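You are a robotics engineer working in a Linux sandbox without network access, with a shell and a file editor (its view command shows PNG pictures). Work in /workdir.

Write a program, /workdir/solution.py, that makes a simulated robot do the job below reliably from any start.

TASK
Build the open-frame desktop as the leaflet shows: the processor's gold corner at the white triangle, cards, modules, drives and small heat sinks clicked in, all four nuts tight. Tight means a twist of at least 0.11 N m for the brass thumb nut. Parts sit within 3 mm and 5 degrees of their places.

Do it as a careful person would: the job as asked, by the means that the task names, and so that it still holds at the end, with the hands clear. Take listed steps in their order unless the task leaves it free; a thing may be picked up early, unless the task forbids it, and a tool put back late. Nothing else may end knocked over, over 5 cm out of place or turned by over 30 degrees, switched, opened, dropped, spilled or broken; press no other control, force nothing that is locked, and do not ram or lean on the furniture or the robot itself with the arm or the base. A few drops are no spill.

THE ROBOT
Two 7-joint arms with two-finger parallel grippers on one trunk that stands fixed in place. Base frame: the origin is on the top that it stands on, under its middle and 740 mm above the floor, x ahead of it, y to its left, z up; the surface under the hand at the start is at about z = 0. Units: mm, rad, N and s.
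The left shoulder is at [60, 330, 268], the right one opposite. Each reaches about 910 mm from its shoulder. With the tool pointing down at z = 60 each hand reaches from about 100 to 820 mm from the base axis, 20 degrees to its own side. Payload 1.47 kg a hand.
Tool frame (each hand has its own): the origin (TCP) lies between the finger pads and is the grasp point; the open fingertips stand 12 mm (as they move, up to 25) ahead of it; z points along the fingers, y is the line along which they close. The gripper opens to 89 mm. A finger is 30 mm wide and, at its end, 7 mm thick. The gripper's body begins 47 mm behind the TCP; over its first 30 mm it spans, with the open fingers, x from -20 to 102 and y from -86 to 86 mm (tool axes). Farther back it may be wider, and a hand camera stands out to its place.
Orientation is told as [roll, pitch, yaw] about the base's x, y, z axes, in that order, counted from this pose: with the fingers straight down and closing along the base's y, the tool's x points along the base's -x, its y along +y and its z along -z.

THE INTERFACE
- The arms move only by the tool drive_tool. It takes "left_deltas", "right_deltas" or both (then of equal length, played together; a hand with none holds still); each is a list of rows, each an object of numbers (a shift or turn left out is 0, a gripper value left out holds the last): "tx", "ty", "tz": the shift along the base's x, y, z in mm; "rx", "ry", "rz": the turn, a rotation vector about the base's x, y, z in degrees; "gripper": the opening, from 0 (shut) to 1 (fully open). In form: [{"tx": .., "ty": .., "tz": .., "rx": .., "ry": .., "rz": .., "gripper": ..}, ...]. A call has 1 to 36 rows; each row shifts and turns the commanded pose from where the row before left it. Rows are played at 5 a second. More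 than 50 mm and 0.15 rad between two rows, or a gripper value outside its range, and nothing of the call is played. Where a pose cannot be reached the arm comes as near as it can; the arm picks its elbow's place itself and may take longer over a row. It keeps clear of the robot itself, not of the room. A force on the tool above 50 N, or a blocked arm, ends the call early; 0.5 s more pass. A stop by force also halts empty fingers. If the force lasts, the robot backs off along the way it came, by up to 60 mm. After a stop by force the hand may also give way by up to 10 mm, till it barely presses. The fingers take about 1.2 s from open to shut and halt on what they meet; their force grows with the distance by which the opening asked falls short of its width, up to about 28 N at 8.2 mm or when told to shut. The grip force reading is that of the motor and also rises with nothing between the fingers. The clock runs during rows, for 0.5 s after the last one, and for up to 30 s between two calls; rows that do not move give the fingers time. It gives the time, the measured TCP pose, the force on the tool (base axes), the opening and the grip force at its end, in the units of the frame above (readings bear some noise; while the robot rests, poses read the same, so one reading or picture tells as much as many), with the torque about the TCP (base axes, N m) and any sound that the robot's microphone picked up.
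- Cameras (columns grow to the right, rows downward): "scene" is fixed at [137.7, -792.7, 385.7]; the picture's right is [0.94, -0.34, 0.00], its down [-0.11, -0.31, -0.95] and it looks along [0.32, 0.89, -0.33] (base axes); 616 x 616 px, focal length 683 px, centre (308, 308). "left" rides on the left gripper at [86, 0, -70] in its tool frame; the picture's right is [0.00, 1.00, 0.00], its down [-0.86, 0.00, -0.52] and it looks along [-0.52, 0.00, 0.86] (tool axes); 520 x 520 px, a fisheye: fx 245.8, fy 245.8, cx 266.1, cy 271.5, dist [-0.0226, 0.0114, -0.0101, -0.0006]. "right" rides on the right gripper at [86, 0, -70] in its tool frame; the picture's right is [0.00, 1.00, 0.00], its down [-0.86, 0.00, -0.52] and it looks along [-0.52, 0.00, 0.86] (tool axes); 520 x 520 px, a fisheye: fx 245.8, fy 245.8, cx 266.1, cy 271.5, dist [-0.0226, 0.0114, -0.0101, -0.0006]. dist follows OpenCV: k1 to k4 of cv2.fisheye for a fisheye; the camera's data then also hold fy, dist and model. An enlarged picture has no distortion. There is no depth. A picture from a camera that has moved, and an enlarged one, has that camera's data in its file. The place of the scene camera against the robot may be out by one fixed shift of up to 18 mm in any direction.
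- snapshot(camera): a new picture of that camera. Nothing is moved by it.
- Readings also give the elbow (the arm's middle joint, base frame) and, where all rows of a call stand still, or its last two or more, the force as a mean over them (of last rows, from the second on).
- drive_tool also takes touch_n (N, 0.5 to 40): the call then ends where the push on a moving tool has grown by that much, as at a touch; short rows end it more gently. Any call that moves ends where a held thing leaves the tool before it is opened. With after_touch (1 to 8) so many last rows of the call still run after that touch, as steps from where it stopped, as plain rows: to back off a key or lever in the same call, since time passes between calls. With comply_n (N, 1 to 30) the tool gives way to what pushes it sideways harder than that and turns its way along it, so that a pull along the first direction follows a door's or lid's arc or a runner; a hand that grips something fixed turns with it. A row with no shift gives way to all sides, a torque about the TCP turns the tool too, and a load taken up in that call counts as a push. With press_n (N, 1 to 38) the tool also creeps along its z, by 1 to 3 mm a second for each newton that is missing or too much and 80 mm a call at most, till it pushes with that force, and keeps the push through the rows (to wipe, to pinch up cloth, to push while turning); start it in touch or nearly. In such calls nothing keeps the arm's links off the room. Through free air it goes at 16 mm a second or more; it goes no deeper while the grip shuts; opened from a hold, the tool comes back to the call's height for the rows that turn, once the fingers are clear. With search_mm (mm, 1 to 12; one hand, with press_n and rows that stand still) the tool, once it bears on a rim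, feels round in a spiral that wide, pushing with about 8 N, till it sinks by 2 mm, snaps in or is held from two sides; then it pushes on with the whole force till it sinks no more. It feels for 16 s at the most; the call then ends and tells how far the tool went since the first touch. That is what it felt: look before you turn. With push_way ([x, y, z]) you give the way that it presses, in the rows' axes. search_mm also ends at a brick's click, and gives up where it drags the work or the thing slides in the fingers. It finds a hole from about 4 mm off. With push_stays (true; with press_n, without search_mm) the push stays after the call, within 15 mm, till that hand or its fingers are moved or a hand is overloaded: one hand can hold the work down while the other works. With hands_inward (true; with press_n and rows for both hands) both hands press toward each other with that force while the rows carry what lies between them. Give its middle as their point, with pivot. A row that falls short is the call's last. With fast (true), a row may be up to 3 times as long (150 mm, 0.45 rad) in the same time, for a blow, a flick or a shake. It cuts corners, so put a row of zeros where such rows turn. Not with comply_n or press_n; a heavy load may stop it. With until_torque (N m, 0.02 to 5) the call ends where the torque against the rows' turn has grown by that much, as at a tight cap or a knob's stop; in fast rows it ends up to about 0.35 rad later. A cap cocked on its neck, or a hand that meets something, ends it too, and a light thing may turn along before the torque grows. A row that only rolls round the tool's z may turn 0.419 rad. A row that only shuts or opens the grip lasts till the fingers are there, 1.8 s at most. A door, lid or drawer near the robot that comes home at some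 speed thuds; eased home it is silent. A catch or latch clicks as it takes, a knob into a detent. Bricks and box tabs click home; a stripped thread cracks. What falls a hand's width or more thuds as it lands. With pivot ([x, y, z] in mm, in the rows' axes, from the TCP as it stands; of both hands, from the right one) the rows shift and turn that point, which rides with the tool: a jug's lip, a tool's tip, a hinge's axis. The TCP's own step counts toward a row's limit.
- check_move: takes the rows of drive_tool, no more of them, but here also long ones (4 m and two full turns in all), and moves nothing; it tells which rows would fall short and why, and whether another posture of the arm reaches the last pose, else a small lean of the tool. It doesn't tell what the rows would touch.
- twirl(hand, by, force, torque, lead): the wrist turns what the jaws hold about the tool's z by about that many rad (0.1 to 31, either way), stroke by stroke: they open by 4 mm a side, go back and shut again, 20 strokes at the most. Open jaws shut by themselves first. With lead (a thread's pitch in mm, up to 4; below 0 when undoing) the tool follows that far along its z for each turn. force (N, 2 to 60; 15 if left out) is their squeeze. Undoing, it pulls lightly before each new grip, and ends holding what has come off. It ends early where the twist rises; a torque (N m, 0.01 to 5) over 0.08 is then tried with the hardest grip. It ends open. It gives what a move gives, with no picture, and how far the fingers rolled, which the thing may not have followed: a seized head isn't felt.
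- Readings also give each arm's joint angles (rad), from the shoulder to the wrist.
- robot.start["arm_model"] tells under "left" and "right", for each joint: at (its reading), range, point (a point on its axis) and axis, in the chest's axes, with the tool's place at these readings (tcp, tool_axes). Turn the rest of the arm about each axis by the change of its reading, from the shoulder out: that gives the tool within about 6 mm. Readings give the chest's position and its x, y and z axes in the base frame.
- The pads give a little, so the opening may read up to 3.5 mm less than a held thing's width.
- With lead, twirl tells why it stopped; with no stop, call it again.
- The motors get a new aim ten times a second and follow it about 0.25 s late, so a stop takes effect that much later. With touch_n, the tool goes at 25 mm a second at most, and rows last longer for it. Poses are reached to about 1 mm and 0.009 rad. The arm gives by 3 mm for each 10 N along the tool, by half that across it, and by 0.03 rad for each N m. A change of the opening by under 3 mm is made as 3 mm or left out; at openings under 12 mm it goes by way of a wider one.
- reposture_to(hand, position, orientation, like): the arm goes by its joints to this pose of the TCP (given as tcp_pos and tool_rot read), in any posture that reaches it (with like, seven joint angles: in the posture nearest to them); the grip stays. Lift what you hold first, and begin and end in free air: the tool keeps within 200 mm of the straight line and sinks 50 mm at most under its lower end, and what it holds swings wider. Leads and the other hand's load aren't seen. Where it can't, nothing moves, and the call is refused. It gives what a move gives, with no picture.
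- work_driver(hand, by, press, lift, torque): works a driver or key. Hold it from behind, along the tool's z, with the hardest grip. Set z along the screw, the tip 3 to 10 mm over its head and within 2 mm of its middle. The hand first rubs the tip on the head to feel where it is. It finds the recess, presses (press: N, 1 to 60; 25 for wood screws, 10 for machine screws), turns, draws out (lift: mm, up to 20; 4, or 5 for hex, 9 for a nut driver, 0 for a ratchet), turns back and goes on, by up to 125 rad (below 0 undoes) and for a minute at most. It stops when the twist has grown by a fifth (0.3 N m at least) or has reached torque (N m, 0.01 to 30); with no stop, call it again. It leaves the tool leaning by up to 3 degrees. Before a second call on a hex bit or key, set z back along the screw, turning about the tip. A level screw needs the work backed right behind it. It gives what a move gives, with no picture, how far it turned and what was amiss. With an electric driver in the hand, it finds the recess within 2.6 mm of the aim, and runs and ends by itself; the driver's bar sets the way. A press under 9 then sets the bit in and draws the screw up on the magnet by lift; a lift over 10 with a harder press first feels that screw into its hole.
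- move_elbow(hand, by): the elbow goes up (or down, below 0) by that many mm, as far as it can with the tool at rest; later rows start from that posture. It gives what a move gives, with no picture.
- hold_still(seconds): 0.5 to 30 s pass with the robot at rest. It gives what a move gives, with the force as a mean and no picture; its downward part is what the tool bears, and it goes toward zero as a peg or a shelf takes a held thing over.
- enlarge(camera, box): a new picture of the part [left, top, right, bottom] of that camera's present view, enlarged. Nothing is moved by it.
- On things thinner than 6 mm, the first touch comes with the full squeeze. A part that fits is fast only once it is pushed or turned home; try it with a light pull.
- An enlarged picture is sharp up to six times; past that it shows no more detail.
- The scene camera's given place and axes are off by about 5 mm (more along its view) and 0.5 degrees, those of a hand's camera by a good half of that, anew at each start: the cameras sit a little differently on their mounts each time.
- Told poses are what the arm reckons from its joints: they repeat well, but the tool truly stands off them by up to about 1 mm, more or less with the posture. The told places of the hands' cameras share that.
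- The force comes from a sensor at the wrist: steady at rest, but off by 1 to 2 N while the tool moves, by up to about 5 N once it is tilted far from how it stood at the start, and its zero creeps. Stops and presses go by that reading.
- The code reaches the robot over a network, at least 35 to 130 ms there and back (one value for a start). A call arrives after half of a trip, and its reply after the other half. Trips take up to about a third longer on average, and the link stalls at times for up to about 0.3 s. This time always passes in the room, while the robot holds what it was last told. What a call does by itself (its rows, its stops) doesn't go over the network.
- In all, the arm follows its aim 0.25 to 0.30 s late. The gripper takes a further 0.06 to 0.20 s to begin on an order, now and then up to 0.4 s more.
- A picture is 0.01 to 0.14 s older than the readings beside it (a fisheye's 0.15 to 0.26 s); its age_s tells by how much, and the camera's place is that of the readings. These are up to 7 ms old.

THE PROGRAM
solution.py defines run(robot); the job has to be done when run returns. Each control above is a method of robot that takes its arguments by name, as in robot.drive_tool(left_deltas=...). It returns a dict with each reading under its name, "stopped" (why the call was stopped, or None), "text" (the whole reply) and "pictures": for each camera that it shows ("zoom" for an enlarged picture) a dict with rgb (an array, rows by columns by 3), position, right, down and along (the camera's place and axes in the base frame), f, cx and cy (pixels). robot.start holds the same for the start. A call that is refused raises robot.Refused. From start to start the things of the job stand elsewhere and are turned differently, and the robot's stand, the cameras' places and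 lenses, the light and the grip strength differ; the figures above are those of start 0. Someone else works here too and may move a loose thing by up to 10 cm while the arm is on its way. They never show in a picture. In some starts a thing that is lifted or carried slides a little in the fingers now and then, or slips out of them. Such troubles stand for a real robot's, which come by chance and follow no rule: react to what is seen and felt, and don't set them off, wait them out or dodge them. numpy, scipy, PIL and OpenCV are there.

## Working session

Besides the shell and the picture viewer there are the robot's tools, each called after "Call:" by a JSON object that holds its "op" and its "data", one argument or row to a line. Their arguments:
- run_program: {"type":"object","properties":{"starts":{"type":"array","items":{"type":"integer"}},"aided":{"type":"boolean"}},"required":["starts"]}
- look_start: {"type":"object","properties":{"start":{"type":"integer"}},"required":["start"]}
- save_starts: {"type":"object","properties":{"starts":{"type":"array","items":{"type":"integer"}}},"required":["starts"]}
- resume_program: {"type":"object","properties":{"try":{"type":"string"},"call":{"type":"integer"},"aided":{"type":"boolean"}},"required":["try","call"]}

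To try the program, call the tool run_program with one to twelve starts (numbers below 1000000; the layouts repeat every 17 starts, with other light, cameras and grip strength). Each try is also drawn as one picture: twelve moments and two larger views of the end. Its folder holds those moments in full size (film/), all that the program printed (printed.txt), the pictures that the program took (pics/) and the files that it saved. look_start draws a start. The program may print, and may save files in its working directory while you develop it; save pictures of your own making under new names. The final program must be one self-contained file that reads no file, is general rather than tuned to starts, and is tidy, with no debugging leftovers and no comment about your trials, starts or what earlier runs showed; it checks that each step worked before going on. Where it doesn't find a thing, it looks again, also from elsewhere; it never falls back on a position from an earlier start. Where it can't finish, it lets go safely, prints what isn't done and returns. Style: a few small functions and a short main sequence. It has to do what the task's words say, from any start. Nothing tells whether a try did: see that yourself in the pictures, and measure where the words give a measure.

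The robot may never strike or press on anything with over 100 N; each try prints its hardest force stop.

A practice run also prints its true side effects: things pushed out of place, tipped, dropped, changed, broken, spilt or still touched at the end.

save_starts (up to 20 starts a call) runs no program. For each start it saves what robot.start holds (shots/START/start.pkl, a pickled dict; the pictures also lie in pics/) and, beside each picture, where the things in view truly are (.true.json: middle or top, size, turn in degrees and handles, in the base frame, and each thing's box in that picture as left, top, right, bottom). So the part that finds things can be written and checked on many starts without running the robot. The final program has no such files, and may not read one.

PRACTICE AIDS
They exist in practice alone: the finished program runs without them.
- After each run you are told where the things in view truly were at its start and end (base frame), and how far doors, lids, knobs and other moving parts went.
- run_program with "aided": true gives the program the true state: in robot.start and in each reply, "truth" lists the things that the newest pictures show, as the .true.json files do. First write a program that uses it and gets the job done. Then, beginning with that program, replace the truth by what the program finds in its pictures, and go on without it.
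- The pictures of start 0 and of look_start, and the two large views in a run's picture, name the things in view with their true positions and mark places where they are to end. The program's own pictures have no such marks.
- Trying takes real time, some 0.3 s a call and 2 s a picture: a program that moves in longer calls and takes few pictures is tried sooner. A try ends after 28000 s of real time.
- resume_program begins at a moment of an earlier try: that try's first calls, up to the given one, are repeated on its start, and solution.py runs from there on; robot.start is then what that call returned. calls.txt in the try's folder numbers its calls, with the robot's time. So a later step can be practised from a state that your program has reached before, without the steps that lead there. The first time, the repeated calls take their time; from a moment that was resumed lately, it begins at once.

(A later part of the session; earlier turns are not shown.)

```bash
cd /workdir; cat src/k_work.py
```

```text
# ---------------------------------------------------------------- handling parts

def measure(thing, view, spread, wide, others, axes=np.eye(4), stretch=0.0, rivals=()):
    """A thing's pose and quality of fit in one view."""
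    def fitted(guess, leeway):
        return fit(thing.shape, guess, [view], np.array(leeway), others, axes, stretch=stretch)

    return refit(fitted, thing.place, spread, wide, rivals)


def take(bench, arm, part, grip, joints):
    """Closes the hand on a part that lies ready or that the other hand shows. Gives the force on the empty hand."""
    width, expected = grip.widths[0], part.place
    arm.open_to(width + 2 * SLACK)
    try:
        arm.travel(joints, bench.scene(arm))
    except Trouble:
        part.shun(arm, grip)
        raise
    others = bench.sights(part) + [(hand_shape(round(arm.other.gap)), arm.other.place)]
    height, tilt = (1.5, 0.015) if arm.other.held or part.strayed else (0.4, 0.005)
    yaw = 0.005 if part.base in bench.racks else 0.03
    view = arm.look_at(part.outline(8))
    if view.sees(placed(expected, part.shape.skin[0][:200]), others).mean() > 0.15:
        place, quality = measure(part, view, [1.5, 1.5, height, tilt, tilt, yaw], [4, 4, 2 * height, 0.04, 0.04, 3 * yaw],
                                 others, stretch=part.stretch)
        part.put(place, part.base)
        if quality < 0.1 or not part.is_near(expected, 7, 0.3):
            raise Trouble(f"the {part.name} is no longer where it was")

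    def pinched(short):
        return part.body.at(part.place).clearance(between_fingers(width).at(backed(tool, short))) < 0

    tool = part.place @ grip.tools[0]
    free, idle, shallow = arm.slide(backed(tool, 45), speed=80), arm.force, not pinched(4.5)
    free = free and arm.slide(backed(tool, 0.5 * shallow), speed=20, touch_n=5)
    if free and shallow:
        arm.open_to(width + 2)
        free = arm.slide(backed(tool, -3), speed=8, touch_n=4)
    if not free:
        arm.slide(backed(arm.place, 0.5))
    short = placed(inv(arm.place), tool[:3, 3])[2]
    if pinched(short + 1.5):
        arm.open_to(0)
        if max(0.25, width - 4) < arm.gap < width + 4.5:
            arm.held, arm.held_gap, part.tried = part, arm.gap, []
            part.put(backed(arm.place, -short) @ inv(grip.tools[0]), arm)
            return idle
    part.shun(arm, grip)
    withdraw(arm, max(width, arm.gap - SLACK))
    raise Trouble(f"the fingers missed the {part.name}")


def withdraw(arm, width):
    """Opens the hand and takes it back."""
    arm.held = None
    arm.open_to(width + 2 * SLACK)
    arm.slide(backed(arm.place, APPROACH), speed=100)


def squared(arm):
    """The held part's place with the faces that lie nearly flat on the pads lying quite so."""
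    part, closing = arm.held, arm.place[:3, 1]
    normal = max([*part.place[:3, :3].T, *-part.place[:3, :3].T], key=closing.dot)
    turn = np.cross(normal, closing) * (normal @ closing > np.cos(0.06))
    return pose(part.middle, turn) @ pose(-part.middle) @ part.place


def check_hold(bench, arm):
    """Measures how the part sits in the hand, where it may have slid or turned. Tells whether that is about as it was."""
    part, expected, closing = arm.held, squared(arm), arm.place[:3, 1]
    if part.hidden_by(arm):
        return True
    part.put(expected, arm)
    pads, down = pose(placed(arm.place, (fingertip(arm.gap) - 8) * Z)), closing[2] * closing - Z
    slid = np.array([pads @ pose(way * down, turn * closing) @ inv(pads) @ expected
                     for way, turn in itertools.product((0, 6, 12, 18, 24), (-0.2, 0, 0.2))])
    rivals = [*slid[part.body.at(slid).clearance(between_fingers(arm.gap).at(arm.place)) < 0], *(expected @ turn for turn in part.lookalikes)]
    view = arm.look_at(part.outline(8))
    place, quality = measure(part, view, [0.45, 0.3, 2.8, 0.003, 0.009, 0.006], [4, 0.4, 4, 0.004, 0.12, 0.008],
                             bench.sights(part), arm.place, part.stretch, rivals)
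    if quality > 0.1:
        part.put(part.marked(place, view), arm)
    return part.is_near(expected, 6, 0.15)


def check_frame(bench, arm, seat):
    """Measures where the frame stands, by the camera that is to guide the hand. Tells whether it showed there clearly."""
    frame, others = bench.frame, bench.sights(bench.frame)
    if seat[2, 3] > bench.fan.seat[2, 3]:
        frame, others = bench.frame_with_fan, bench.sights(bench.frame, bench.fan)
        frame.put(bench.frame.place)
    points = frame.shape.edges[0]
    view = arm.look_at(placed(frame.place, points[np.linalg.norm((points - seat[:3, 3])[:, :2], axis=1) < 75]), 115)
    place, quality = measure(frame, view, [1.2, 1.2, 0.6, 0.003, 0.003, 0.005], [4, 4, 0.6, 0.003, 0.003, 0.02], others)
    bench.frame.put(place)
    return quality > 0.16


def is_in_seat(bench, part):
    return any(part.is_near(raised(bench.frame.place @ seat, 2), 4, 0.3) for seat in part.seats)


def lies_home(bench, part):
    """Tells whether the part is one that is only laid in, and lies where it should."""
    loose = not part.clicks and not isinstance(part, Nut)
    return loose and any(part.is_near(bench.frame.place @ seat, 2, 3 * DEG) for seat in part.seats)


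def pick(bench, part):
    """Finds the part and lifts it. Tells whether it did, or else the part lies home or holds fast in its seat."""
    views = locate(bench, part)
    part.put(part.marked(part.place, views[0]))
    if lies_home(bench, part):
        return False
    part.tried.append(part.middle)
    arm, (grip, *_) = choose(bench, part, [(arm, at_pick(bench, arm, part, part.grips)[0]) for arm in bench.arms])
    usable_grip, joints = at_pick(bench, arm, part, grip)
    if np.isinf(usable_grip.costs[0]):
        part.shun(arm, grip)
        raise Trouble(f"the {part.name} is out of reach")
    in_seat = is_in_seat(bench, part)
    on_rack = min(part.body.at(part.place).clearance(rack.body.at(rack.place)) for rack in bench.racks) < 2
    pull = 1.7 + part.shape.radius / 60 if on_rack else 4 if in_seat else 12
    bench.make_way(arm)
    idle, start = take(bench, arm, part, grip, joints[0])[2], arm.place
    for _ in range(2):
        free = arm.slide(raised(start, 22), speed=25, touch_n=pull + 2.5 + max(0, arm.force[2] - idle))
        if free or idle - arm.force[2] > pull / 2 or arm.place[2, 3] < start[2, 3] + 6:
            break
    if free and idle - arm.force[2] < pull:
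        arm.slide(raised(start, LIFT), speed=80)
        return True
    arm.slide(start, speed=25, touch_n=10)
    part.put(part.place)
    part.shun(arm, grip)
    withdraw(arm, arm.gap)
    if not in_seat:
        raise Trouble(f"the {part.name} sticks")
    return False


def held_grip(arm):
    return Grips(inv(arm.held.local)[None], np.array([arm.gap + 1]), np.zeros(1))


def hand_over(bench, giver, grip):
    part = giver.held
    give_joints, take_joints = meeting(bench, giver, part, grip)
    bench.go(giver, give_joints)
    if check_hold(bench, giver):
        take(bench, giver.other, part, grip, take_joints)
        withdraw(giver, giver.gap)


def regrip(bench, part):
    """Passes the part from hand to hand till it is held so that it can go in."""
    for _ in range(5):
        arm = part.base
        check_hold(bench, arm)
        _, (_, *onward) = choose(bench, part, [(arm, held_grip(arm))])
        if not onward:
            return
        hand_over(bench, arm, onward[0])
    raise Trouble(f"the {part.name} keeps changing hands")


def lay_down(bench, arm):
    """Puts what the hand holds on a free spot of the table."""
    hand, scene = arm.hand(), bench.scene(arm, parked=True)
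    spots = pose(RNG.uniform((170, -350, 0), (480, 550, 0), (400, 3)))
    spots = spots[np.argsort(-Boxes.of([(-30, 30, -30, 30, 45, 50)]).at(spots).clearance(scene, 90).round())[:40]]
    reach = (hand.poses[:, 2, 3] + hand.extent()[:, 2]).max()
    tools = spots @ downward(reach * Z, RNG.uniform(-np.pi, np.pi, len(spots)))
    joints, found = arm.postures([raised(tools, 25), tools], hand, scene, 15)
    if not found.any():
        raise Trouble(f"there is no room to put the {arm.held.name} down")
    bench.go(arm, joints[found.argmax()])
    arm.lower(40)
    arm.lose()
    withdraw(arm, arm.gap + 20)


# ---------------------------------------------------------------- setting parts in

def height_above(bench, part, seat):
    return part.middle[2] - placed(bench.frame.place @ seat, part.shape.middle)[2]


def offer(bench, arm, doubting=True):
    """Brings the held part just above its seat, and gives that seat."""
    part = arm.held
    costs, (seat,), (joints,) = at_seat(bench, arm, part, held_grip(arm))
    if np.isinf(costs[0]):
        raise Trouble(f"the {part.name} cannot be set in as it is held")
    bench.go(arm, joints)
    for height in (8, 3):
        if not check_hold(bench, arm):
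            arm.slide(raised(arm.place, part.depth + HOVER - height_above(bench, part, seat)), speed=50)
            raise Trouble(f"the {part.name} has moved in the fingers")
        if not check_frame(bench, arm, seat) and doubting and height > 3:
            follow(bench, bench.frame, views_round(bench, bench.frame, 2))
            return offer(bench, arm, False)
        arm.slide(raised(bench.frame.place @ seat, part.depth + height) @ inv(part.local), speed=3 * height, touch_n=4)
    return seat


def feel_in(bench, arm, seat):
    """Lowers the held part into its seat. It feels for the mouth if it lands on the rim, and rocks if it jams there."""
    part, clicks, mouth = arm.held, arm.clicks, raised(bench.frame.place @ seat, arm.held.depth)
    foot = np.r_[placed(mouth, part.shape.middle)[:2], bench.frame.place[2, 3] + part.seat[2, 3] + part.depth]
    for way in (None, 2.5, Z, arm.place[:3, 1], 4, Z):
        if np.ndim(way):
            arm.rock(foot, 1.6 * DEG * way)
        elif way:
            arm.feel_round(way)
        arm.lower(height_above(bench, part, seat) + 8)
        if arm.clicks > clicks or height_above(bench, part, seat) < part.entered:
            break
    if isinstance(part, Nut):
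        arm.feel_round(2.5)
    height = height_above(bench, part, seat)
    missed = height >= max(part.entered, min(0.65 * part.depth, 4)) or np.linalg.norm((part.middle - foot)[:2]) > 4
    if missed and arm.clicks == clicks and not part.hidden_by(arm):
        arm.slide(raised(arm.place, part.depth + HOVER - height), speed=30)
        raise Trouble(f"the {part.name} does not go in")


def walls_felt(arm, idle):
    """Moves the held part to either side of its foot. Gives the ways in which it met a wall."""
    start, ways = raised(arm.place, 0.4), []
    for way in np.outer((1, -1), arm.held.place[:3, 0]):
        arm.slide(start, speed=20)
        arm.slide(pose(3.2 * way) @ start, speed=8, touch_n=5)
        if (arm.place - start)[:3, 3] @ way < 1.5 or (idle - arm.bear()) @ way > 0.8:
            ways.append(way)
    arm.slide(start, speed=20)
    return ways


def push_in(bench, arm, seat):
    """Lowers the held part into its seat and presses on it. If its thin foot then stands beside the slot, it moves over."""
    part, clicks, idle = arm.held, arm.clicks, arm.bear()
    while True:
        feel_in(bench, arm, seat)
        if arm.clicks == clicks and not isinstance(part, Nut):
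            arm.press(40 if part.topples else 26 if part.clicks else 7)
        walls = walls_felt(arm, idle) if part.topples and arm.clicks == clicks and part.misses < 4 else None
        if walls is None or len(walls) == 2 or arm.clicks > clicks:
            return
        part.misses += 1
        again = walls and part.misses % 2
        arm.slide(raised(arm.place, part.depth + (8 if again else HOVER)), speed=30)
        if not again:
            raise Trouble(f"the {part.name} has missed its slot")
        arm.slide(pose(4.8 * walls[0]) @ arm.aim, speed=30)
        part.put(raised(bench.frame.place @ seat, part.depth + 4), arm)


def leant(tools, point, angle):
    """The tool's poses turned about a point, round the line along which the fingers close."""
    return pose(point, angle * tools[..., :3, 1]) @ pose(-point) @ tools


def stand_over(bench, part, height, gap, cost_of, sway=0.0):
    """Brings a hand over the part's seat, where it is free to sway so far. Gives it, and its pose with the fingertips at height."""
    upright, sways = part.seat @ downward((height + fingertip(gap)) * Z, np.arange(0, 360, 15) * DEG), np.unique([-sway, 0, sway])
    tools = np.concatenate([leant(upright, placed(part.seat, part.shape.middle), 0.8 * lean) for lean in sways])
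    lowest, options = bench.frame.place @ tools, []
    for arm in bench.arms:
        scene, stops = bench.scene(arm, part, parked=True), [leant(lowest, part.middle, lean) for lean in sways]
        joints, found = arm.postures([raised(lowest, 40), *stops], hand_boxes(gap), scene, 5)
        costs = np.where(found & (hand_boxes(gap).at(lowest).clearance(scene) > 2), cost_of(arm, tools, joints), np.inf)
        options.append((costs.min() + np.linalg.norm(arm.place[:3, 3] - part.middle) / 100, arm, joints, costs.argmin()))
    cost, arm, joints, best = min(options, key=lambda option: option[0])
    if np.isinf(cost):
        raise Trouble(f"no hand gets at the {part.name}")
    arm.open_to(gap)
    bench.go(arm, joints[best])
    check_frame(bench, arm, part.seat)
    return arm, bench.frame.place @ tools[best]


def press_home(bench, part):
    """Presses on the part with shut fingertips that lie across it. Tells whether it clicked."""
    def cost_of(arm, tools, joints):
        crossing = np.abs(tools[:, 0, 0])
        return np.where(crossing > 0.6, np.abs(joints - arm.joints).max(1) - 3 * crossing, np.inf)

    arm, lowest = stand_over(bench, part, part.shape.high[2] - 3, 0, cost_of)
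    clicks = arm.clicks
    if not arm.slide(raised(lowest, 12), speed=40, touch_n=4) or arm.lower(26):
        arm.press(42)
    arm.slide(raised(lowest, 40), speed=60)
    return arm.clicks > clicks


def roll_home(bench, coin):
    """Rolls a coin cell that stands loose in its socket on by steps, and presses after each. Tells whether it clicked."""
    def cost_of(arm, tools, joints):
        return np.where(np.abs(tools[:, 0, 1]) > 0.99, strain(joints) + 500 * (1 + tools[:, 2, 2]), np.inf)

    arm, middle = stand_over(bench, coin, 14.5, 3 + 2 * SLACK, cost_of, sway=16 * DEG)
    before, after = leant(middle, coin.middle, -10 * DEG), leant(middle, coin.middle, 10 * DEG)
    clicks, bumps = arm.clicks, arm.bumps
    arm.slide(raised(before, 15), speed=20)
    for _ in range(26):
        arm.slide(before, speed=8, touch_n=6)
        arm.open_to(0)
        arm.slide(raised(after, 1), speed=8, touch_n=8)
        if not (2 < arm.gap < 5 and arm.bumps == bumps and arm.lower(8) and arm.press(30)) or arm.clicks > clicks:
            break
        arm.open_to(3 + 2 * SLACK)
    withdraw(arm, 3)
    return arm.clicks > clicks


def click_in(bench, part):
    """Makes a part click that stands in its seat. Tells whether it did."""
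    means = (press_home, roll_home, roll_home) if isinstance(part, Coin) else (press_home, press_home)
    return any(way(bench, part) for way in means)


def turn_nut(arm, nut, lowest, way):
    """Turns a nut by one stroke, in the middle of the wrist's range, where the elbow keeps still. Tells what stopped it."""
    middle = raised(lowest, max(0.5, 3.5 - nut.turned * nut.pitch / (2 * np.pi)))
    if not all(arm.slide(middle @ pose(turn=roll * Z), speed=25, touch_n=5) for roll in (0, -way * nut.stroke / 2)):
        return "a touch"
    reply = arm.call("twirl", hand=arm.side, by=way * nut.stroke, lead=way * nut.pitch, torque=0.16)
    nut.turned += way * max(0.5, abs(reply.get("fingers rolled", 0)))
    return (reply["stopped"] or "") if arm.gap > nut.width else "an empty grip"


def screw_down(bench, nut):
    """Turns a nut down its stud, and tells whether it got as far as it was to go. One that jams early is undone again."""
    arm, lowest = stand_over(bench, nut, 3.5, nut.width + 2 * SLACK, lambda arm, tools, joints: strain(joints) + np.abs(joints[:, 6]))
    seen = lowest = levelled(lowest, lowest[2, 3])
    stop = ""
    while nut.turned < (72 if nut.snug else 28) and (not stop or "too hard" in stop):
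        stop = turn_nut(arm, nut, lowest, 1)
        drawn = (0.6 * lowest + 0.4 * arm.place - seen)[:3, 3] * [1, 1, 0]  # the stud draws the hand toward its axis
        lowest = pose(drawn.clip(-3.5, 3.5)) @ seen
    jammed = "torque" in stop and nut.turned < 24
    while jammed and nut.turned > -3 and not turn_nut(arm, nut, lowest, -1):
        pass
    withdraw(arm, nut.width)
    return not jammed if "torque" in stop else not nut.snug and nut.turned >= 28


def is_seated(bench, arm, part):
    """Tells whether the part shows at its place."""
    view, seat = arm.look_at(part.outline(8)), part.place
    place, quality = measure(part, view, [0.8, 0.8, 0.5, 0.008, 0.008, 0.01], [3, 3, 2, 0.08, 0.08, 0.06], bench.sights(part), stretch=part.stretch)
    part.put(part.marked(place, view))
    seated = quality > 0.15 and part.is_near(seat, part.leeway, 4 * DEG)
    part.put(seat, bench.frame)
    return seated


def set_in(bench, arm):
    """Sets the held part into its seat, makes it fast and lets go. Tells whether it is home."""
    part, clicks = arm.held, arm.clicks
    seat, width = offer(bench, arm), arm.gap
    push_in(bench, arm, seat)
    height = height_above(bench, part, seat)
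    part.leave(bench.frame.place @ seat, bench.frame)
    withdraw(arm, width)
    if isinstance(part, Nut):
        part.turned = 0.0
        return screw_down(bench, part)
    if part.clicks:
        return arm.clicks > clicks or click_in(bench, part)
    return height < part.down and is_seated(bench, arm, part)


def make_fast(bench, part):
    """Finishes a part that has caught in its seat by itself. Tells whether it is home."""
    part.put(part.place, bench.frame)
    if isinstance(part, Nut):
        return screw_down(bench, part)
    if part.clicks:
        return press_home(bench, part) or height_above(bench, part, part.seat) < 1.5
    return lies_home(bench, part)


def install(bench, part):
    """Gets a part into its place, taking it up again from wherever a failed attempt has left it."""
    failures = 0
    for _ in range(12):
        try:
            if isinstance(part.base, Arm) or pick(bench, part):
                regrip(bench, part)
                part.done = set_in(bench, part.base)
            else:
                part.done = make_fast(bench, part)
            if part.done:
                return
            raise Trouble(f"the {part.name} is not home")
        except Exception as trouble:
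            print(f"{part.name}: {trouble}")
            failures = failures + 1 if isinstance(part.base, Arm) else 0
        if failures > 2:
            part.shun(part.base, held_grip(part.base))
            with contextlib.suppress(Trouble, Slip):
                lay_down(bench, part.base)


def tighten(bench, nuts):
    """Draws the nuts tight crosswise. The fan settles under them, so it goes round till none of them gives any more."""
    for _ in range(4):
        before = np.array([nut.turned for nut in nuts])
        for nut in nuts:
            started, nut.done, nut.snug = nut.done, False, True
            with contextlib.suppress(Trouble):
                nut.done = started and screw_down(bench, nut)
            if not nut.done:
                install(bench, nut)
        if np.abs(before - [nut.turned for nut in nuts]).max() < 1.5 or not all(nut.done for nut in nuts):
            break
```

```bash
cd /workdir; cat src/g_parts.py
```

```text
class Thing:
    """Something on the table. It may rest on, or be held by, a base that it moves with."""

    def __init__(self, name, solids, body=None):
        self.name, self.shape, self.body = name, Shape(solids), bounds(solids) if body is None else body
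        self.base = self.local = self.first_place = None
        self.strayed, self.left_at = False, None  # it may have tumbled, from where a hand left it
        self.tried = []  # where it has been looked or reached for in vain

    def put(self, place, base=None):
        self.base, self.local = base, place if base is None else inv(base.place) @ place

    def leave(self, place, base=None):
        self.put(place, base)
        self.strayed, self.left_at = True, place

    @property
    def place(self):
        return self.local if self.base is None else self.base.place @ self.local

    @property
    def sight(self):
        return self.shape, self.place

    @property
    def middle(self):
        return placed(self.place, self.shape.middle)

    def outline(self, margin=0.0):
        """The corners of a box round the thing."""
        return placed(self.place, np.array(list(itertools.product(*zip(self.shape.low - margin, self.shape.high + margin)))))


UPRIGHT = np.eye(4)
ON_EITHER_FACE = [pose(turn=side * np.pi / 2 * Y) for side in (1, -1)]
ON_A_FACE = ON_EITHER_FACE[:1]
ON_ITS_SIDE = [pose(turn=np.pi / 2 * X)]
TUMBLED = [UPRIGHT] + ON_EITHER_FACE + [pose(turn=quarters * np.pi / 2 * X) for quarters in (1, 2, 3)]
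SLACK = 4.0  # how far each open finger stands off what it is to grip


@dataclass
class Grips:
    """Ways to hold a part: the tool's poses in the part's axes, the widths between the fingers, and how poor each is."""
    tools: np.ndarray
    widths: np.ndarray
    costs: np.ndarray

    def __getitem__(self, which):
        return Grips(self.tools[which], self.widths[which], self.costs[which])

    def clearance(self, place, scene, slack=SLACK, spare=0.0):
        gaps = np.zeros(len(self.widths))
        for width in np.unique(self.widths):
            same = self.widths == width
            gaps[same] = hand_boxes(width + 2 * spare, slack).at(place @ self.tools[same]).clearance(scene, 5)
        return gaps


def grips_on(pinch, middle):
    """The tool's pose, the width and the cost of many grips on two opposite faces."""
    axis, low, high = pinch[0], np.array(pinch[1::2]), np.array(pinch[2::2])
    (closing, u, v), size, centre = np.roll(np.eye(3), -axis, 0), high - low, (low + high) / 2
    shares, overhang = np.linspace(-0.5, 0.5, 21), max(0, abs(centre - middle)[axis] - 40)
    face = (shares[:, None, None] * u + shares[:, None] * v).reshape(-1, 3) * size
    for angle, offset in itertools.product(np.arange(0, 360, 15) * DEG, np.arange(-7, 8) * (8 if size @ (u + v) > 45 else 4)):
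        z = np.cos(angle) * u + np.sin(angle) * v
        x = np.cross(closing, z)
        under = face[np.abs(face @ x - offset) < 15]
        for depth in () if len(under) <= 40 else (3, 6, 8, 11, 15, 22, 30) if np.ptp(under @ z) > 5 else (1.5, 3, 6):
            tip = (under @ z).min() + depth
            touched = under[under @ z < tip]
            spread = np.sqrt(touched.var(0).sum()) + 0.1
            lever = np.linalg.norm(np.cross(centre + touched.mean(0) - middle, closing))
            cost = (8 + lever) / (6 * spread) + 2 / depth + abs(touched.mean(0) @ x - offset) / 15
            if cost < 3.6:
                for side in (1, -1):
                    origin = centre + offset * x + (tip - fingertip(size[axis])) * z
                    yield pose_of_axes(origin, side * x, side * closing, z), size[axis], cost + overhang / 8


class Part(Thing):
    """A thing to be built in.

    seat is its place on the frame, where it fits in so many turns about the upright and goes in by depth.
    pinches are boxes whose opposite faces the fingers may grip: the axis across them, then x0, x1, y0, y1, z0, z1.
    It may be lying in those rests, or be at home: on that rack, at that place.
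    """
    spins = np.eye(4)[None]  # the turns of a round part about its axis
    down, leeway = 2.5, 3.0  # how high over its seat the hand may leave it, and how far from there it may then seem to lie

    def __init__(self, name, solids, seat, turns, depth, pinches, lying=(), home=None, clicks=True):
        super().__init__(name, solids)
        self.seat, self.equals = pose(seat), (self.spins[:, None] @ turns_about(Z, turns)).reshape(-1, 4, 4)
        self.depth, self.pinches, self.lying, self.home, self.clicks = depth, pinches, list(lying), home, clicks
        self.stretch = 0.003 + 0.5 / self.shape.radius
        self.done, self.mishaps, self.misses = False, collections.Counter(), 0

    def put(self, place, base=None):
        super().put(place, base)
        if base is None and self.home and self.is_near(self.holder, 4, 0.1):
            super().put(raised(place, self.home[1][2] - place[2, 3]), self.home[0])

    def is_near(self, place, shift, turn):
        """Tells whether the part is within a shift and a turn of a place."""
        step = step_between(place @ pose(self.shape.middle), self.place @ pose(self.shape.middle))
        return np.linalg.norm(step[:3]) < shift and np.linalg.norm(step[3:]) < turn

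    def shun(self, arm, grip):
        """Makes a grip that did not work, those like it and the arm that tried it less welcome."""
        self.grips.costs += np.abs(self.grips.tools - grip.tools[0])[:, :3, :3].max((1, 2)) < 0.3
        self.mishaps[arm] += 1

    def hidden_by(self, arm):
        """Tells whether too little of the part shows between the fingers to measure it there."""
        return False

    @property
    def seats(self):
        return self.seat @ self.equals

    @property
    def entered(self):
        """The height above its seat under which the part is surely past the rim."""
        return max(1.5, self.depth / 3)

    @property
    def topples(self):
        """Whether its foot is too thin to stand on."""
        return np.ptp(self.shape.corners[self.shape.corners[:, 2] < 1, 0]) < 2

    @property
    def holder(self):
        return self.home[0].place @ pose(self.home[1])

    @cached_property
    def rests(self):
        """The different ways up in which the part may come to lie."""
        rests = []
        for rest in TUMBLED:
            if all((turned(self.equals, rest[2, :3]) @ known[2, :3]).max() < 0.99 for known in rests):
                rests.append(rest)
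        return rests

    @cached_property
    def lookalikes(self):
        """The turns about the middle of its bulk after which the part fills about the same room, but is not the same."""
        bulk = max(massive(self.shape.solids), key=lambda rings: np.ptp(rings, axis=(0, 1)).prod())
        size, middle, turns = self.shape.high - self.shape.low, bulk.mean((0, 1)), [np.eye(4)]
        for turn in pose(turn=Rotation.create_group("O").as_rotvec()):
            same = any(np.allclose(turn[:3, :3], (known @ equal)[:3, :3], atol=0.01) for known in turns for equal in self.equals)
            if np.allclose(np.abs(turned(turn, size)), size, atol=1) and not same:
                turns.append(turn)
        return [pose(middle) @ turn @ pose(-middle) for turn in turns[1:]]

    @cached_property
    def grips(self):
        found = []
        for pinch in self.pinches:
            grips = Grips(*map(np.array, zip(*grips_on(pinch, self.shape.skin[0].mean(0)))))
            grips = grips[grips.clearance(np.eye(4), self.body, spare=0.6) > 0.2]
            is_round = self.spins[-1, pinch[0], pinch[0]] < 0.99
            found += [(spin @ grips.tools, grips.widths, grips.costs) for spin in self.spins[:6 if is_round else 1]]
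        return Grips(*map(np.concatenate, zip(*found)))

    def marked(self, place, view):
        """The place, turned so that the part's mark lies on the one in the view."""
        return place


class Processor(Part):
    """The fingertips land on the socket's rim before it is down, so it drops the last bit."""
    entered, down, leeway = 4.5, 4.5, 2.2

    def marked(self, place, view):
        places = place @ turns_about(Z, 4)
        spots = view.pixels(placed(places, ring((-9.6, -9.6, 4.8), 1.8)))
        gold = likeness(view.colours(spots), GOLD).mean(1) * (placed(inv(place), view.camera[:3, 3])[2] > 20)
        return places[np.argmax(gold + [0.1, 0, 0, 0])]


class Nut(Part):
    entered, spins, width, pitch, stroke = 7.5, turns_about(Z, 12), 17.6, 0.7, 150 * DEG
    turned = 0.0  # how far it has gone onto its stud
    snug = False  # it is to be drawn tight, and not only run down to just above the fan


class Coin(Part):
    """It clicks in only with its own top up, which no picture tells. In its holder it has rolled against the slot's end."""
    spins = pose(10 * Z) @ turns_about(X, 12) @ pose(-10 * Z)

    def put(self, place, base=None):
        shift = placed(inv(self.holder) @ place, self.shape.middle) - self.shape.middle
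        super().put(self.holder @ pose(shift) if base is None and np.linalg.norm(shift) < 4 else place, base)

    def hidden_by(self, arm):
        return arm.gap < 10

    @property
    def seats(self):
        return super().seats[:None if self.strayed else 2]

    @property
    def holder(self):
        return super().holder @ pose(10 * Z, 6 * DEG * X) @ pose(-10 * Z)


class Rack(Thing):
    """A rack, which is known by the coloured parts that stand in it."""

    def __init__(self, name, solids, stock):
        super().__init__(name, solids)
        stock = [solid for solids, holder in stock for solid in moved(solids, pose(holder))]
        self.stock, self.stocked = Shape(stock), Shape(solids + stock)


def slot(name, height=BOARD + 4):
    return (*SLOTS[name][1:3], height)


def across(axes, x, y, z0, z1):
    return [("xyz".index(axis), -x, x, -y, y, z0, z1) for axis in axes]


BRACKET_PINCHES = [(2, -2.7, 15.2, 76, 83, 10, 72), (1, -2.7, 15.2, 82, 83, 62, 72)]


def leaflet_steps(parts_rack, card_rack):
    """The parts, step by step as the leaflet has them."""
    return [
        [Processor("processor", PROCESSOR, (*SOCKET, BOARD + 5), 1, 4,
                   across("xy", 15.4, 15.4, 1.2, 4.7) + across("xy", 18.6, 18.6, 0, 1.2) + across("z", 15.4, 15.4, 0, 4.7),
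                   home=(parts_rack, (0, 0, 18)), clicks=False)],
        [Part("chipset heat sink", CHIPSET_SINK, slot("chipset", BOARD + 2), 4, 3, across("xyz", 17, 17, 0, 14)),
         Part("regulator heat sink", REGULATOR_SINK, slot("regulator", BOARD + 2), 2, 3, across("xyz", 28, 8, 0, 22), ON_ITS_SIDE)],
        [Part("processor cooler", COOLER, (*SOCKET, BOARD + 10), 2, 50, across("xyz", 30, 30, 0, 26), clicks=False)],
        [Part("cooler fan", FAN, (*SOCKET, BOARD + 36), 4, 24, across("xyz", 30, 30, 0, 15), clicks=False)],
        [Nut("thumb nut", NUT, (*(SOCKET + stud), BOARD + 51), 1, 9,
             across("x", 8.8, 1, 5, 11) + across("x", 4.5, 1, -0.4, 2.6) + across("z", 7, 7, 0, 11), clicks=False) for stud in STUDS],
        [Part("memory stick", MEMORY, slot(name), 2, 3, [(0, -3.3, 3.3, -66, 66, 8, 36), (2, -0.7, 0.7, -66, 66, 0, 36)],
              ON_A_FACE, (card_rack, holder)) for name, holder in MEMORY_HOLDERS.items()],
        [Coin("coin cell", COIN, slot("coin"), 2, 6, across("x", 1.6, 7, 3, 17) + across("y", 2.4, 10, 9, 11),
              ON_A_FACE, (parts_rack, (-35, 74, 8))),
         Part("power module", POWER, slot("power"), 2, 6,
              [(0, -6.5, 6.5, -22, 22, 16, 39.5), (1, -0.8, 0.8, -26, 26, 12, 42), (1, -5, 5, -25.5, 25.5, 0, 12),
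               (2, -5, 5, -26, 26, 0, 42)], ON_A_FACE, (parts_rack, (55, 70, 8))),
         Part("flash module", FLASH, slot("flash"), 2, 3.5, across("xy", 3.1, 11.4, 8, 44) + across("z", 3.1, 10, 0, 44), ON_A_FACE, (parts_rack, (10, 75, 8)))],
        [Part("network card", NETWORK, slot("network"), 1, 6,
              [(0, -0.8, 0.8, -30, 60, 10, 62), (0, -0.8, 9.8, 0, 24, 24, 48), (1, 0.8, 9.8, 0, 24, 24, 48),
               (2, 0.8, 9.8, 0, 24, 24, 48), (2, -0.8, 0.8, 20, 80, 10, 62), (2, -0.8, 0.8, -15, 15, 0, 62),
               (1, -0.8, 0.8, -17, 17, 0, 10), (2, 0.8, 14, 60.5, 82, 18, 56), (1, 0.8, 14, 60.5, 83, 18, 56),
               *BRACKET_PINCHES], ON_EITHER_FACE, (card_rack, (-101.3, -11.2, 8))),
         Part("graphics card", GRAPHICS, slot("graphics"), 1, 6,
              [(0, -0.8, 14.6, -62, 70, 12, 60), (2, -0.8, 0.8, -40, 40, 0, 62), (2, 0.8, 14.6, -62, 70, 12.3, 60),
               (2, -0.8, 0.8, 44, 80, 10, 62), *BRACKET_PINCHES], ON_EITHER_FACE, (card_rack, (-54.3, -10, 8)))],
        [Part(colour + " disk drive", drive(colour), (*BAYS[colour], 18), 2, 20.5,
              [(1, -35, 35, -5.8, 5.8, 60, 106), (0, -34.8, 34.8, -5, 5, 20, 106)], ON_ITS_SIDE, (parts_rack, holder))
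         for colour, holder in DRIVE_HOLDERS.items()]]
```

```bash
cd /workdir; cat src/i_find.py; cat build.py; cat exp.py; ls runs | awk -F_ '{print $1}' | uniq -c | tail -12
```

```text
# ---------------------------------------------------------------- finding things

WHOLE_TABLE = np.array([330, 110]), 600
SURE = 0.24  # the quality of a fit from which on a thing counts as seen
# Where a thing is looked for, and how good the best fit so far must then be.
SEARCHES = [("there", SURE), ("there", 0.215), ("anywhere", 0.19), ("changed", 0.165)]
FALLEN_SEARCHES = [("there", SURE), ("changed", 0.33), ("changed", 0.26), ("anywhere", 0.2)]


def sweep(bench):
    """Views of the whole table."""
    views = []
    for y, x in itertools.product(np.linspace(bench.left - 110, -330, 5), (130, 320, 510)):
        with contextlib.suppress(Trouble):
            views.append(bench.look(ring((x, y, 0), 175), 400))
    return views


def follow(bench, thing, views):
    """Takes note of where the frame or a rack now stands."""
    def fitted(guess, spread):
        return fit(thing.shape, guess, showing(views, thing.middle), np.array(spread), bench.sights(thing), finest=0.35)

    spreads = [1.5, 1.5, 0.2, 0.002, 0.002, 0.008], [20, 20, 0.2, 0.002, 0.002, 0.12]
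    place, quality = refit(fitted, thing.place, *spreads)
    if quality < SURE:
        shoves = pose(ring(thing.middle, 30, 6)[:, None], np.array([[-0.25], [0], [0.25]]) * Z) @ pose(-thing.middle)
        place = refit(fitted, thing.place, *spreads, shoves.reshape(-1, 4, 4) @ thing.place)[0]
    thing.put(place)


def resweep(bench, part):
    """The first views of the whole table once more, marked with where the part may have come to."""
    views = []
    for old in bench.first_views:
        with contextlib.suppress(Trouble):
            view = bench.look_again(old)
            explained = view.covered([(other.shape, place) for other in bench.parts if other.done for place in (other.place, other.first_place)])
            view.novelty = np.maximum(view.changes_since(old) * (1 - 0.7 * explained), view.covered([(part.shape, part.first_place)]))
            views.append(view)
    if not views:
        raise Trouble("the cameras cannot get over the table")
    return views


def views_round(bench, thing, count):
    """Close views of a thing, each from another side."""
    views = []
    for _ in range(count):
        views.append(bench.look(thing.outline(14), max(260, 190 + thing.shape.radius), views))
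    return views


def find_leaflet(bench, views):
    """Tries the leaflet all along the back of the table. Gives the share of its white rim that then shows against the blue."""
    def rim(outward):
        ends = [(0, side * (212 + outward), height) for side in (1, -1) for height in np.linspace(8, 120, 10)]
        return placed(LEAFLET_SLOPE, np.array(ends + [(0, y, -outward) for y in np.linspace(-200, 200, 16)]))

    def evidence(view, places):
        inner, outer = (view.colours(view.pixels(placed(places, rim(outward)))) for outward in (-3, 5))
        bluer = np.clip((tones(outer) - tones(inner)) @ [-5, 5, 0], 0, 1)
        return view.shows(placed(places, rim(5))) * bluer * (likeness(outer, 0) * likeness(inner, WHITE)) ** 0.1

    spots, finds = np.array(list(itertools.product(range(380, 700, 4), range(-200, 500, 5), [0]))), []
    for yaw in np.arange(-6, 7, 2) * DEG:
        places = pose(spots, yaw * Z)
        shares = np.max([evidence(view, places) for view in views], 0).mean(1)
        finds.append((places[shares.argmax()], shares.max()))
    place, share = best_of(finds)
    bench.leaflet.put(fit(bench.leaflet.shape, place, views[:2], np.array([3, 3, 0.2, 0.002, 0.002, 0.02]), finest=0.35)[0])
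    return share


def search_rack(bench, rack, views, around, radius):
    """Finds the parts that a rack is known by, and tries it both ways round under them."""
    known, middle = bench.sights(rack, *bench.parts) + [bench.walls], rack.stock.middle
    stocks = Hunt(rack.stock, views, around, radius + 60, known).finds([UPRIGHT], floors=(8, 8))[:3]
    guesses = [levelled(place @ pose(middle, turn * Z) @ pose(-middle), 0) for place, _ in stocks for turn in (0, np.pi)]
    spread = np.array([3, 3, 0.05, 3e-4, 3e-4, 0.04])
    return best_of(fit(rack.stocked, guess, showing(views, placed(guess, middle)), spread, known, finest=0.35) for guess in guesses)


def search(bench, thing, views, around, radius, marked=()):
    """The most likely place of a thing near around, and its quality."""
    if isinstance(thing, Rack):
        return search_rack(bench, thing, views, around, radius)
    if not isinstance(thing, Part):
        return best_of(Hunt(thing.shape, views, around, radius).finds([UPRIGHT])[0] for _ in range(2))
    finds = [search_strayed(bench, thing, views, around, radius, marked)] if thing.strayed else []
    if not thing.strayed or thing.left_at is None and not marked:
        finds += [search_part(bench, thing, views, around, radius) for _ in range(1 + 2 * (radius > 50))]
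    return best_of(finds)


def plausibility(bench, part, places, radius):
    """For each place, 1, or less where the part was sought in vain, where its twin is, or among things outside the job."""
    middles = placed(places, part.shape.middle)

    def count_near(points, reach):
        return sum(np.linalg.norm((middles - point)[..., :2], axis=-1) < reach for point in points)

    twins = [other.middle for other in bench.found(part) if other.name == part.name]
    outside = np.where(Boxes.of([(0, 0, 0, 0, 0, 0, 1)]).at(pose(middles * [1, 1, 0])).clearance(bench.unknown) < 0, 0.6, 1)
    return (0.65 if radius > 50 else 0.92) ** count_near(part.tried, 20) * 0.1 ** count_near(twins, 5) * outside


def search_part(bench, part, views, around, radius):
    """Tries the places where a part should be, and then the ways in which it may stand or lie near around."""
    def credit(places):
        return np.clip(1.8 + part.body.at(places).clearance(solid, 0) / 5, 0.2, 1) * plausibility(bench, part, places, radius)

    def tried(place, spread):
        return fit(part.shape, place, showing(views, placed(place, part.shape.middle)), np.array(spread), hunt.others)

    solid, finds = bench.bodies(part, *bench.parts), []
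    hunt = Hunt(part.shape, views, around, radius, bench.sights(part, *bench.racks) + [bench.walls],
                [rack.sight for rack in bench.racks], credit=credit)
    if part.local is not None and radius < 50:
        finds.append(hunt.fitted(part.place, [2, 2, 1, 0.03, 0.03, 0.04]))
    if part.home and np.linalg.norm(part.holder[:2, 3] - around[:2]) < 1.5 * radius:
        finds.append(refit(tried, part.holder, [1.2, 1.2, 0.4, 0.005, 0.005, 0.01], [1.2, 1.2, 0.4, 0.08, 0.08, 0.02]))
        if finds[-1][1] > SURE:
            return finds[-1]
    on_rack = part.home is not None
    finds.append(hunt.finds([UPRIGHT], [0.15 * on_rack], (0, 9 * on_rack), np.pi if on_rack else np.pi / len(part.seats))[0])
    finds += [hunt.finds([rest], [0.3 * on_rack], (0, 9 * on_rack))[0] for rest in part.lying]
    return best_of(finds)


def search_strayed(bench, part, views, around, radius, marked=()):
    """Looks for a part that has fallen, in any position and on top of anything, where the marked views allow it."""
    def credit(places):
        middles = placed(places, part.shape.middle)
        bare = relief(middles) < 1
        fresh = np.clip(freshness(part.shape, places, marked) / 0.5, 0.15, 1) if marked else np.where(~bare & part.strayed, 0.55, 1)
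        propped = np.any([np.linalg.norm(middles - placed(berth, part.shape.middle), axis=-1) < 8 for berth, _ in berths], 0)
        steady = np.where(propped, 1, steadiness(part.shape, places) ** np.where(bare, 0.5, 1))
        return fresh * steady * plausibility(bench, part, places, radius)

    def favoured(place, spread):
        place, quality = hunt.fitted(place, spread)
        return place, 1.15 * quality

    under = bench.sights(part)
    berths = [(raised(bench.frame.place @ part.seat, 2), 2)] + ([(part.holder, 0.4)] if part.home else [])
    if part.left_at is not None:
        berths = [berth for berth in berths + [(part.left_at, 2)] if np.linalg.norm((berth[0] - part.left_at)[:2, 3]) < 40]
    relief = relief_of(under, around, radius + 2 * part.shape.radius)
    hunt = Hunt(part.shape, views, around, radius, [bench.walls], under, relief, credit)
    finds = hunt.finds(part.rests, (0.3, 1.6), (-min(part.shape.radius / 3, 20), 6))
    if part.local is not None:
        finds.append(hunt.fitted(part.place, [5, 5, 5, 0.1, 0.1, 0.1]))
    for place, height in berths:
        if np.linalg.norm(placed(place, part.shape.middle)[:2] - around[:2]) < 1.5 * radius:
            finds.append(favoured(place, [1, 1, height, 0.02, 0.02, 0.01]))
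    best = best_of(finds)[0]
    finds += [hunt.fitted(best @ turn, [2, 2, 2, 0.04, 0.04, 0.04]) for turn in part.lookalikes]
    return best_of(finds + [favoured(settled(part.shape, best_of(finds)[0], relief), [1.5, 1.5, 0.4, 0.015, 0.015, 0.04])])


def locate(bench, thing):
    """Finds a thing from close by: where it was last seen, else anywhere on the table, or where that has changed."""
    best = (thing.place, 0.0), []
    for where, needed in FALLEN_SEARCHES if thing.strayed else SEARCHES:
        with contextlib.suppress(Trouble):
            marked = resweep(bench, thing) if where == "changed" and isinstance(thing, Part) else []
            thing.strayed |= bool(marked)
            if where != "there":
                views = marked or sweep(bench)
                for stand in (bench.frame, *bench.racks) if isinstance(thing, Part) else ():
                    follow(bench, stand, views)
                thing.put(search(bench, thing, views, *WHOLE_TABLE, marked)[0])
            views = views_round(bench, thing, 2 + thing.strayed)
            best = max(best, (search(bench, thing, views, thing.middle, 22, marked), views), key=lambda found: found[0][1])
        (place, quality), views = best
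        if quality > needed:
            thing.put(place)
            thing.first_place = thing.first_place if thing.strayed else place
            return views
        thing.tried += [thing.middle] * (where != "there")
    thing.put(place)
    raise Trouble(f"the {thing.name} was not found")


def calibrate(bench, arm):
    """Finds how the arm's camera sits on its mount, from views of the frame with the hand turned four ways."""
    frame = bench.frame
    middle = placed(frame.place, np.array([-45.0, 0, BOARD]))
    bearing = np.arctan2(*(middle - arm.foot)[1::-1])
    views = []
    for heading in (50, 135, 225, 310):
        with contextlib.suppress(Trouble):
            views.append(bench.look(ring(middle, 135), 280, heading=bearing + heading * DEG, arms=[arm]))
    if len(views) < 2:
        return 0.0
    place, quality = fit(frame.shape, frame.place, views, np.array([5, 5, 0.5, 0.002, 0.002, 0.02]),
                         mount_spread=np.array([3, 3, 3, 0.005, 0.005, 0.005]))
    if quality > 0.2:
        frame.put(place)
    else:
        arm.mount[:] = np.eye(4)
    return quality


def find_parts(bench, views):
    """Finds the parts, big ones first. Doubtful ones are looked for again among the rest."""
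    doubtful = {part: (None, -1) for part in sorted(bench.parts, key=lambda part: -part.shape.radius)}
    for needed in (0.33, 0.33, 0.32, 0.3, 0.25, -1):
        for part in list(doubtful):
            found = (search_strayed if needed < 0 else search_part)(bench, part, views, *WHOLE_TABLE)
            doubtful[part] = best_of([doubtful[part], found])
            if doubtful[part][1] > needed:
                part.first_place = doubtful.pop(part)[0]
                part.put(part.first_place)


def survey(bench):
    """Calibrates the cameras, and finds the walls and every thing."""
    views = [arm.first_view for arm in bench.arms]
    bench.frame.put(search(bench, bench.frame, views, np.array([330, 130]), 200)[0])
    for arm in bench.arms:
        if calibrate(bench, arm) < 0.2:
            locate(bench, bench.frame)
            calibrate(bench, arm)
    share = find_leaflet(bench, views)
    bench.unknown = bench.unknown[[0, 2]]
    bench.first_views = sweep(bench)
    if share < 0.55:
        find_leaflet(bench, views + bench.first_views)
    views = list(bench.first_views)
    bench.set_walls(table_edge(views, 0, bench.leaflet.place[0, 3] + 120), table_edge(views, 1, bench.left - 40) + 6)
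    for rack in bench.racks:
        rack.put(search(bench, rack, views, *WHOLE_TABLE)[0])
        views += locate(bench, rack)
    back, right = bench.back, bench.racks[0].outline()[:, 1].min()  # beyond the racks stand things that are no part of the job
    bench.unknown = Boxes.of([(back - 260, back, -900, right - 8, 0, 60), (back - 145, back, -900, right - 130, 0, 260)])
    find_parts(bench, views)
import glob,sys,re
def text(f):
    s=open(f).read()
    s=re.sub(r'^#[<>].*\n','',s,flags=re.M)
    return re.sub(r'\bP\((-?[\d.]+)\)',lambda m:'%g'%(round(float(m.group(1)),1)+0),s).strip('\n')
core='\n\n\n'.join(text(f) for f in sorted(glob.glob('/workdir/src/[a-z]_*.py')))+'\n'
open('/workdir/core.py','w').write(core)
if len(sys.argv)>1:
    open('/workdir/solution.py','w').write(core+''.join('\n\n'+open(f).read() for f in sys.argv[1:] if f!='final'))
import sys; sys.path.insert(0,'/workdir')
import devlog
_run=run
def run(robot):
    devlog.install(globals()); devlog.install_work(globals())
    spy=devlog.Spy(robot); _run(spy); devlog.final(spy)
      1 027
      1 028
     12 029
      4 030
     12 031
     12 032
     12 033
      6 034
      4 035
      4 036
      6 037
     12 038
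```

```bash
cd /workdir; cat off.py | head -80; ls shots | head -50; ls -t t*.py | head -5; cat $(ls -t t*.py | head -1)
```

```text
"""offline benches: live(run) from a try's pictures, old(s) from the stored layouts"""
from dev import *
import os,types,functools
from core import *
import core as C
def truth(s):
    T={}
    for f in glob.glob(f'/workdir/shots/{s%17}/pics/*.true.json'):
        for t in json.load(open(f))['things']: T[t['name'],tuple(t['centre'])]=t
    for t in data(s%17)['truth'].values(): T[t['name'],tuple(t['centre'])]=t
    return list(T.values())
def err(T,p,place): return min([np.linalg.norm(placed(place,p.shape.middle)-t['centre']) for t in T if t['name'].endswith(p.name)] or [-1])
def bench_of(st): return Bench(types.SimpleNamespace(start=st))
def live(run,first=8,last=27):
    b=bench_of(pickle.load(open(f'/workdir/runs/{run}/start.pkl','rb'))); s=pickle.load(open(f'/workdir/runs/{run}/state_survey.pkl','rb'))
    b.set_walls(*s['walls'])
    for a,(m,g,_,_) in zip(b.arms,s['arms']): a.mount[:]=m
    for t,(n,l,k,d) in zip([b.frame,b.leaflet,*b.racks],s['things']): t.local=l
    calls=[l.split() for l in open(f'/workdir/runs/{run}/dev.txt') if ' repos ' in l]; V=[]
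    for f in sorted(glob.glob(f'/workdir/runs/{run}/pics/*zoom*.png')):
        n=int(os.path.basename(f).split('_')[0])
        if n>s['n']: continue
        side=[c[3] for c in calls if int(c[0])<n][-1]; a=b.arms[side=='r']; V.append((n,View(load(f),a.mount,a.gains))); a.gains=V[-1][1].gains
    return b,[v for n,v in sorted(V,key=lambda x:x[0])][first:last]
def old(s):
    M=mounts(); D=data(s); b=bench_of(pickle.load(open(f'/workdir/shots/{s}/start.pkl','rb'))); L=pickle.load(open(f'/workdir/data/lay{s}.pkl','rb'))
    for t,p in zip([b.frame,b.leaflet,*b.racks],L): t.put(p)
    V=[View(r[1],M[s,r[0]].copy(),riders=[(hand_shape(89),r[3])]) for r in D['survey']]
    b.set_walls(table_edge(V,0,b.leaflet.place[0,3]+120),table_edge(V,1,b.left-40)+6)
    return b,V
_sh={}
def shp(sol):
    k=pickle.dumps([r.round(2).tolist() for c,r in sol[:3]]+[len(sol)])
    if k not in _sh: _sh[k]=Shape([(c.replace('metal','steel'),r) for c,r in sol])
    return _sh[k]
def unpack(d):
    v=View.__new__(View); v.rgb=cv2.imdecode(d['jpg'],1); v.lens=d['lens']; v.told=d['told']; v.mount=d['mount']; v.gains=d['gains']; v.riders=[(shp(s),p) for s,p in d['riders']]; return v
def surveyed(s,racks=True):
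    run=glob.glob(f'/workdir/runs/01[67]_start{s%17+17}')[0]
    b=bench_of(pickle.load(open(f'{run}/start.pkl','rb'))); st=pickle.load(open(f'{run}/state_survey.pkl','rb')); b.set_walls(*st['walls'])
    for a,(m,g,_,_) in zip(b.arms,st['arms']): a.mount[:]=m
    for t,(n,l,k,d) in zip([b.frame,b.leaflet,*(b.racks if racks else [])],st['things']): t.local=l
    return b,rebalance(b,[unpack(d) for d in pickle.load(open(f'{run}/views.pkl','rb'))])
def mosaic(V,x0=-50,x1=720,y0=-520,y1=740,s=1.,z=0):
    U,W=np.meshgrid(np.arange(y1,y0,-1/s),np.arange(x1,x0,-1/s)); P=np.stack([W,U,0*U+z],-1); best=np.full(U.shape,1e9); out=np.zeros(U.shape+(3,))
    for v in V:
        px=v.pixels(P); c=np.linalg.norm((P-v.camera[:3,3])[...,:2],axis=-1)+1e6*~v.shows(P)+3e5*(px[...,1]>v.lens['cy']+.42*v.lens['f']); m=(c<best)&(c<1e6); out[m]=v.colours(px)[m]; best[m]=c[m]
    return out.clip(0,255).astype(np.uint8)
def rebalance(b,V):
    for v in V:
        a=min(b.arms,key=lambda a:np.abs(a.mount-v.mount).max()); v.gains=a.tint*table_gains(v.rgb*a.tint,.08)[1]
    return V
@functools.lru_cache()
def bench_at(run,tag='survey'):
    b=bench_of(pickle.load(open(f'/workdir/runs/{run}/start.pkl','rb'))); s=pickle.load(open(f'/workdir/runs/{run}/state_{tag}.pkl','rb'))
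    things=[b.frame,b.leaflet,*b.racks,*b.parts]; bases=things+list(b.arms); b.set_walls(*s['walls']); b.unknown=Boxes(*s['unknown'])
    for a,(m,*_) in zip(b.arms,s['arms']): a.mount[:]=m
    for t,(n,l,k,done) in zip(things,s['things']): t.local=l; t.base=None if k is None else bases[k]
    return b
def stored(run,k,who=None):
    t=[x for x in open(f'/workdir/runs/{run}/dev.txt').read().split('=====')[1:] if x.split()[0]==str(k)][0]; out=[]
    for w,n in re.findall(r'fit (\w+) #(\d+)',t):
        if who and w not in who: continue
        d=pickle.load(open(f'/workdir/runs/{run}/ov/{int(n):04d}_{w}.pkl','rb')); d['views']=rebalance(bench_at(run),[unpack(v) for v in d['views']]); d['others']=[(shp(s),p) for s,p in d['others']]; d['who']=w; d['n']=int(n); out.append(d)
    return out
def crop(v,S,T,size=260,g=.8,ov=False):
    u=v.pixels(placed(T,S.corners)); c=(u.max(0)+u.min(0))/2; h=int(min(260,np.ptp(u,axis=0).max()*.58))
    im=cv2.getRectSubPix(overlay(v,[(S,T)],g=g) if ov else gam((v.rgb*v.gains).clip(0,255),g),(2*h,2*h),tuple(c.tolist())); return cv2.resize(im,(size,size),interpolation=cv2.INTER_AREA)
def final_views(run,calls):
    """views of a run without logs (identity mounts)"""
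    F=sorted((int(os.path.basename(f).split('_')[0]),f) for f in glob.glob(f'/workdir/runs/{run}/pics/*zoom.png'))
    Cn=[int(l.split()[0]) for l in open(f'/workdir/runs/{run}/calls.txt') if 'enlarge' in l]; F=dict((c,f) for c,(n,f) in zip(Cn,F)); out=[]
    for c in (calls if isinstance(calls,list) else [c for c in Cn if calls[0]<=c<=calls[1]]):
        p=load(F[c]); out.append(View(p,np.eye(4),tint_of(p['rgb']),[],None))
    return out
0
1
10
11
12
13
14
15
16
2
3
4
5
6
7
8
9
t53.py
t52.py
t51.py
t50.py
t49.py
from off import *
import sys
exec(open('t52.py').read().split('for run in sys.argv')[0].split('import sys')[1])
B,old=bench13('033_start110','survey')
for p in B.parts[:11]: p.put(B.frame.place@p.seat,B.frame)
part=B.parts[11]
for stage in range(3):
    for a in B.arms:
        g=at_pick(B,a,part,part.grips)[0]; c=at_seat(B,a,part,g)[0]; k=c.argmin()
        print(stage,a.side,np.isfinite(g.costs).sum(),g.costs.min().round(1),c.min().round(1),g.tools[k,:3,3].round(),g.tools[k,:3,2].round(2),g.widths[k],part.grips.costs[k].round(1))
    if stage<2: p=B.parts[12+stage]; p.put(B.frame.place@p.seat,B.frame)
print(part.middle, part.base)
```

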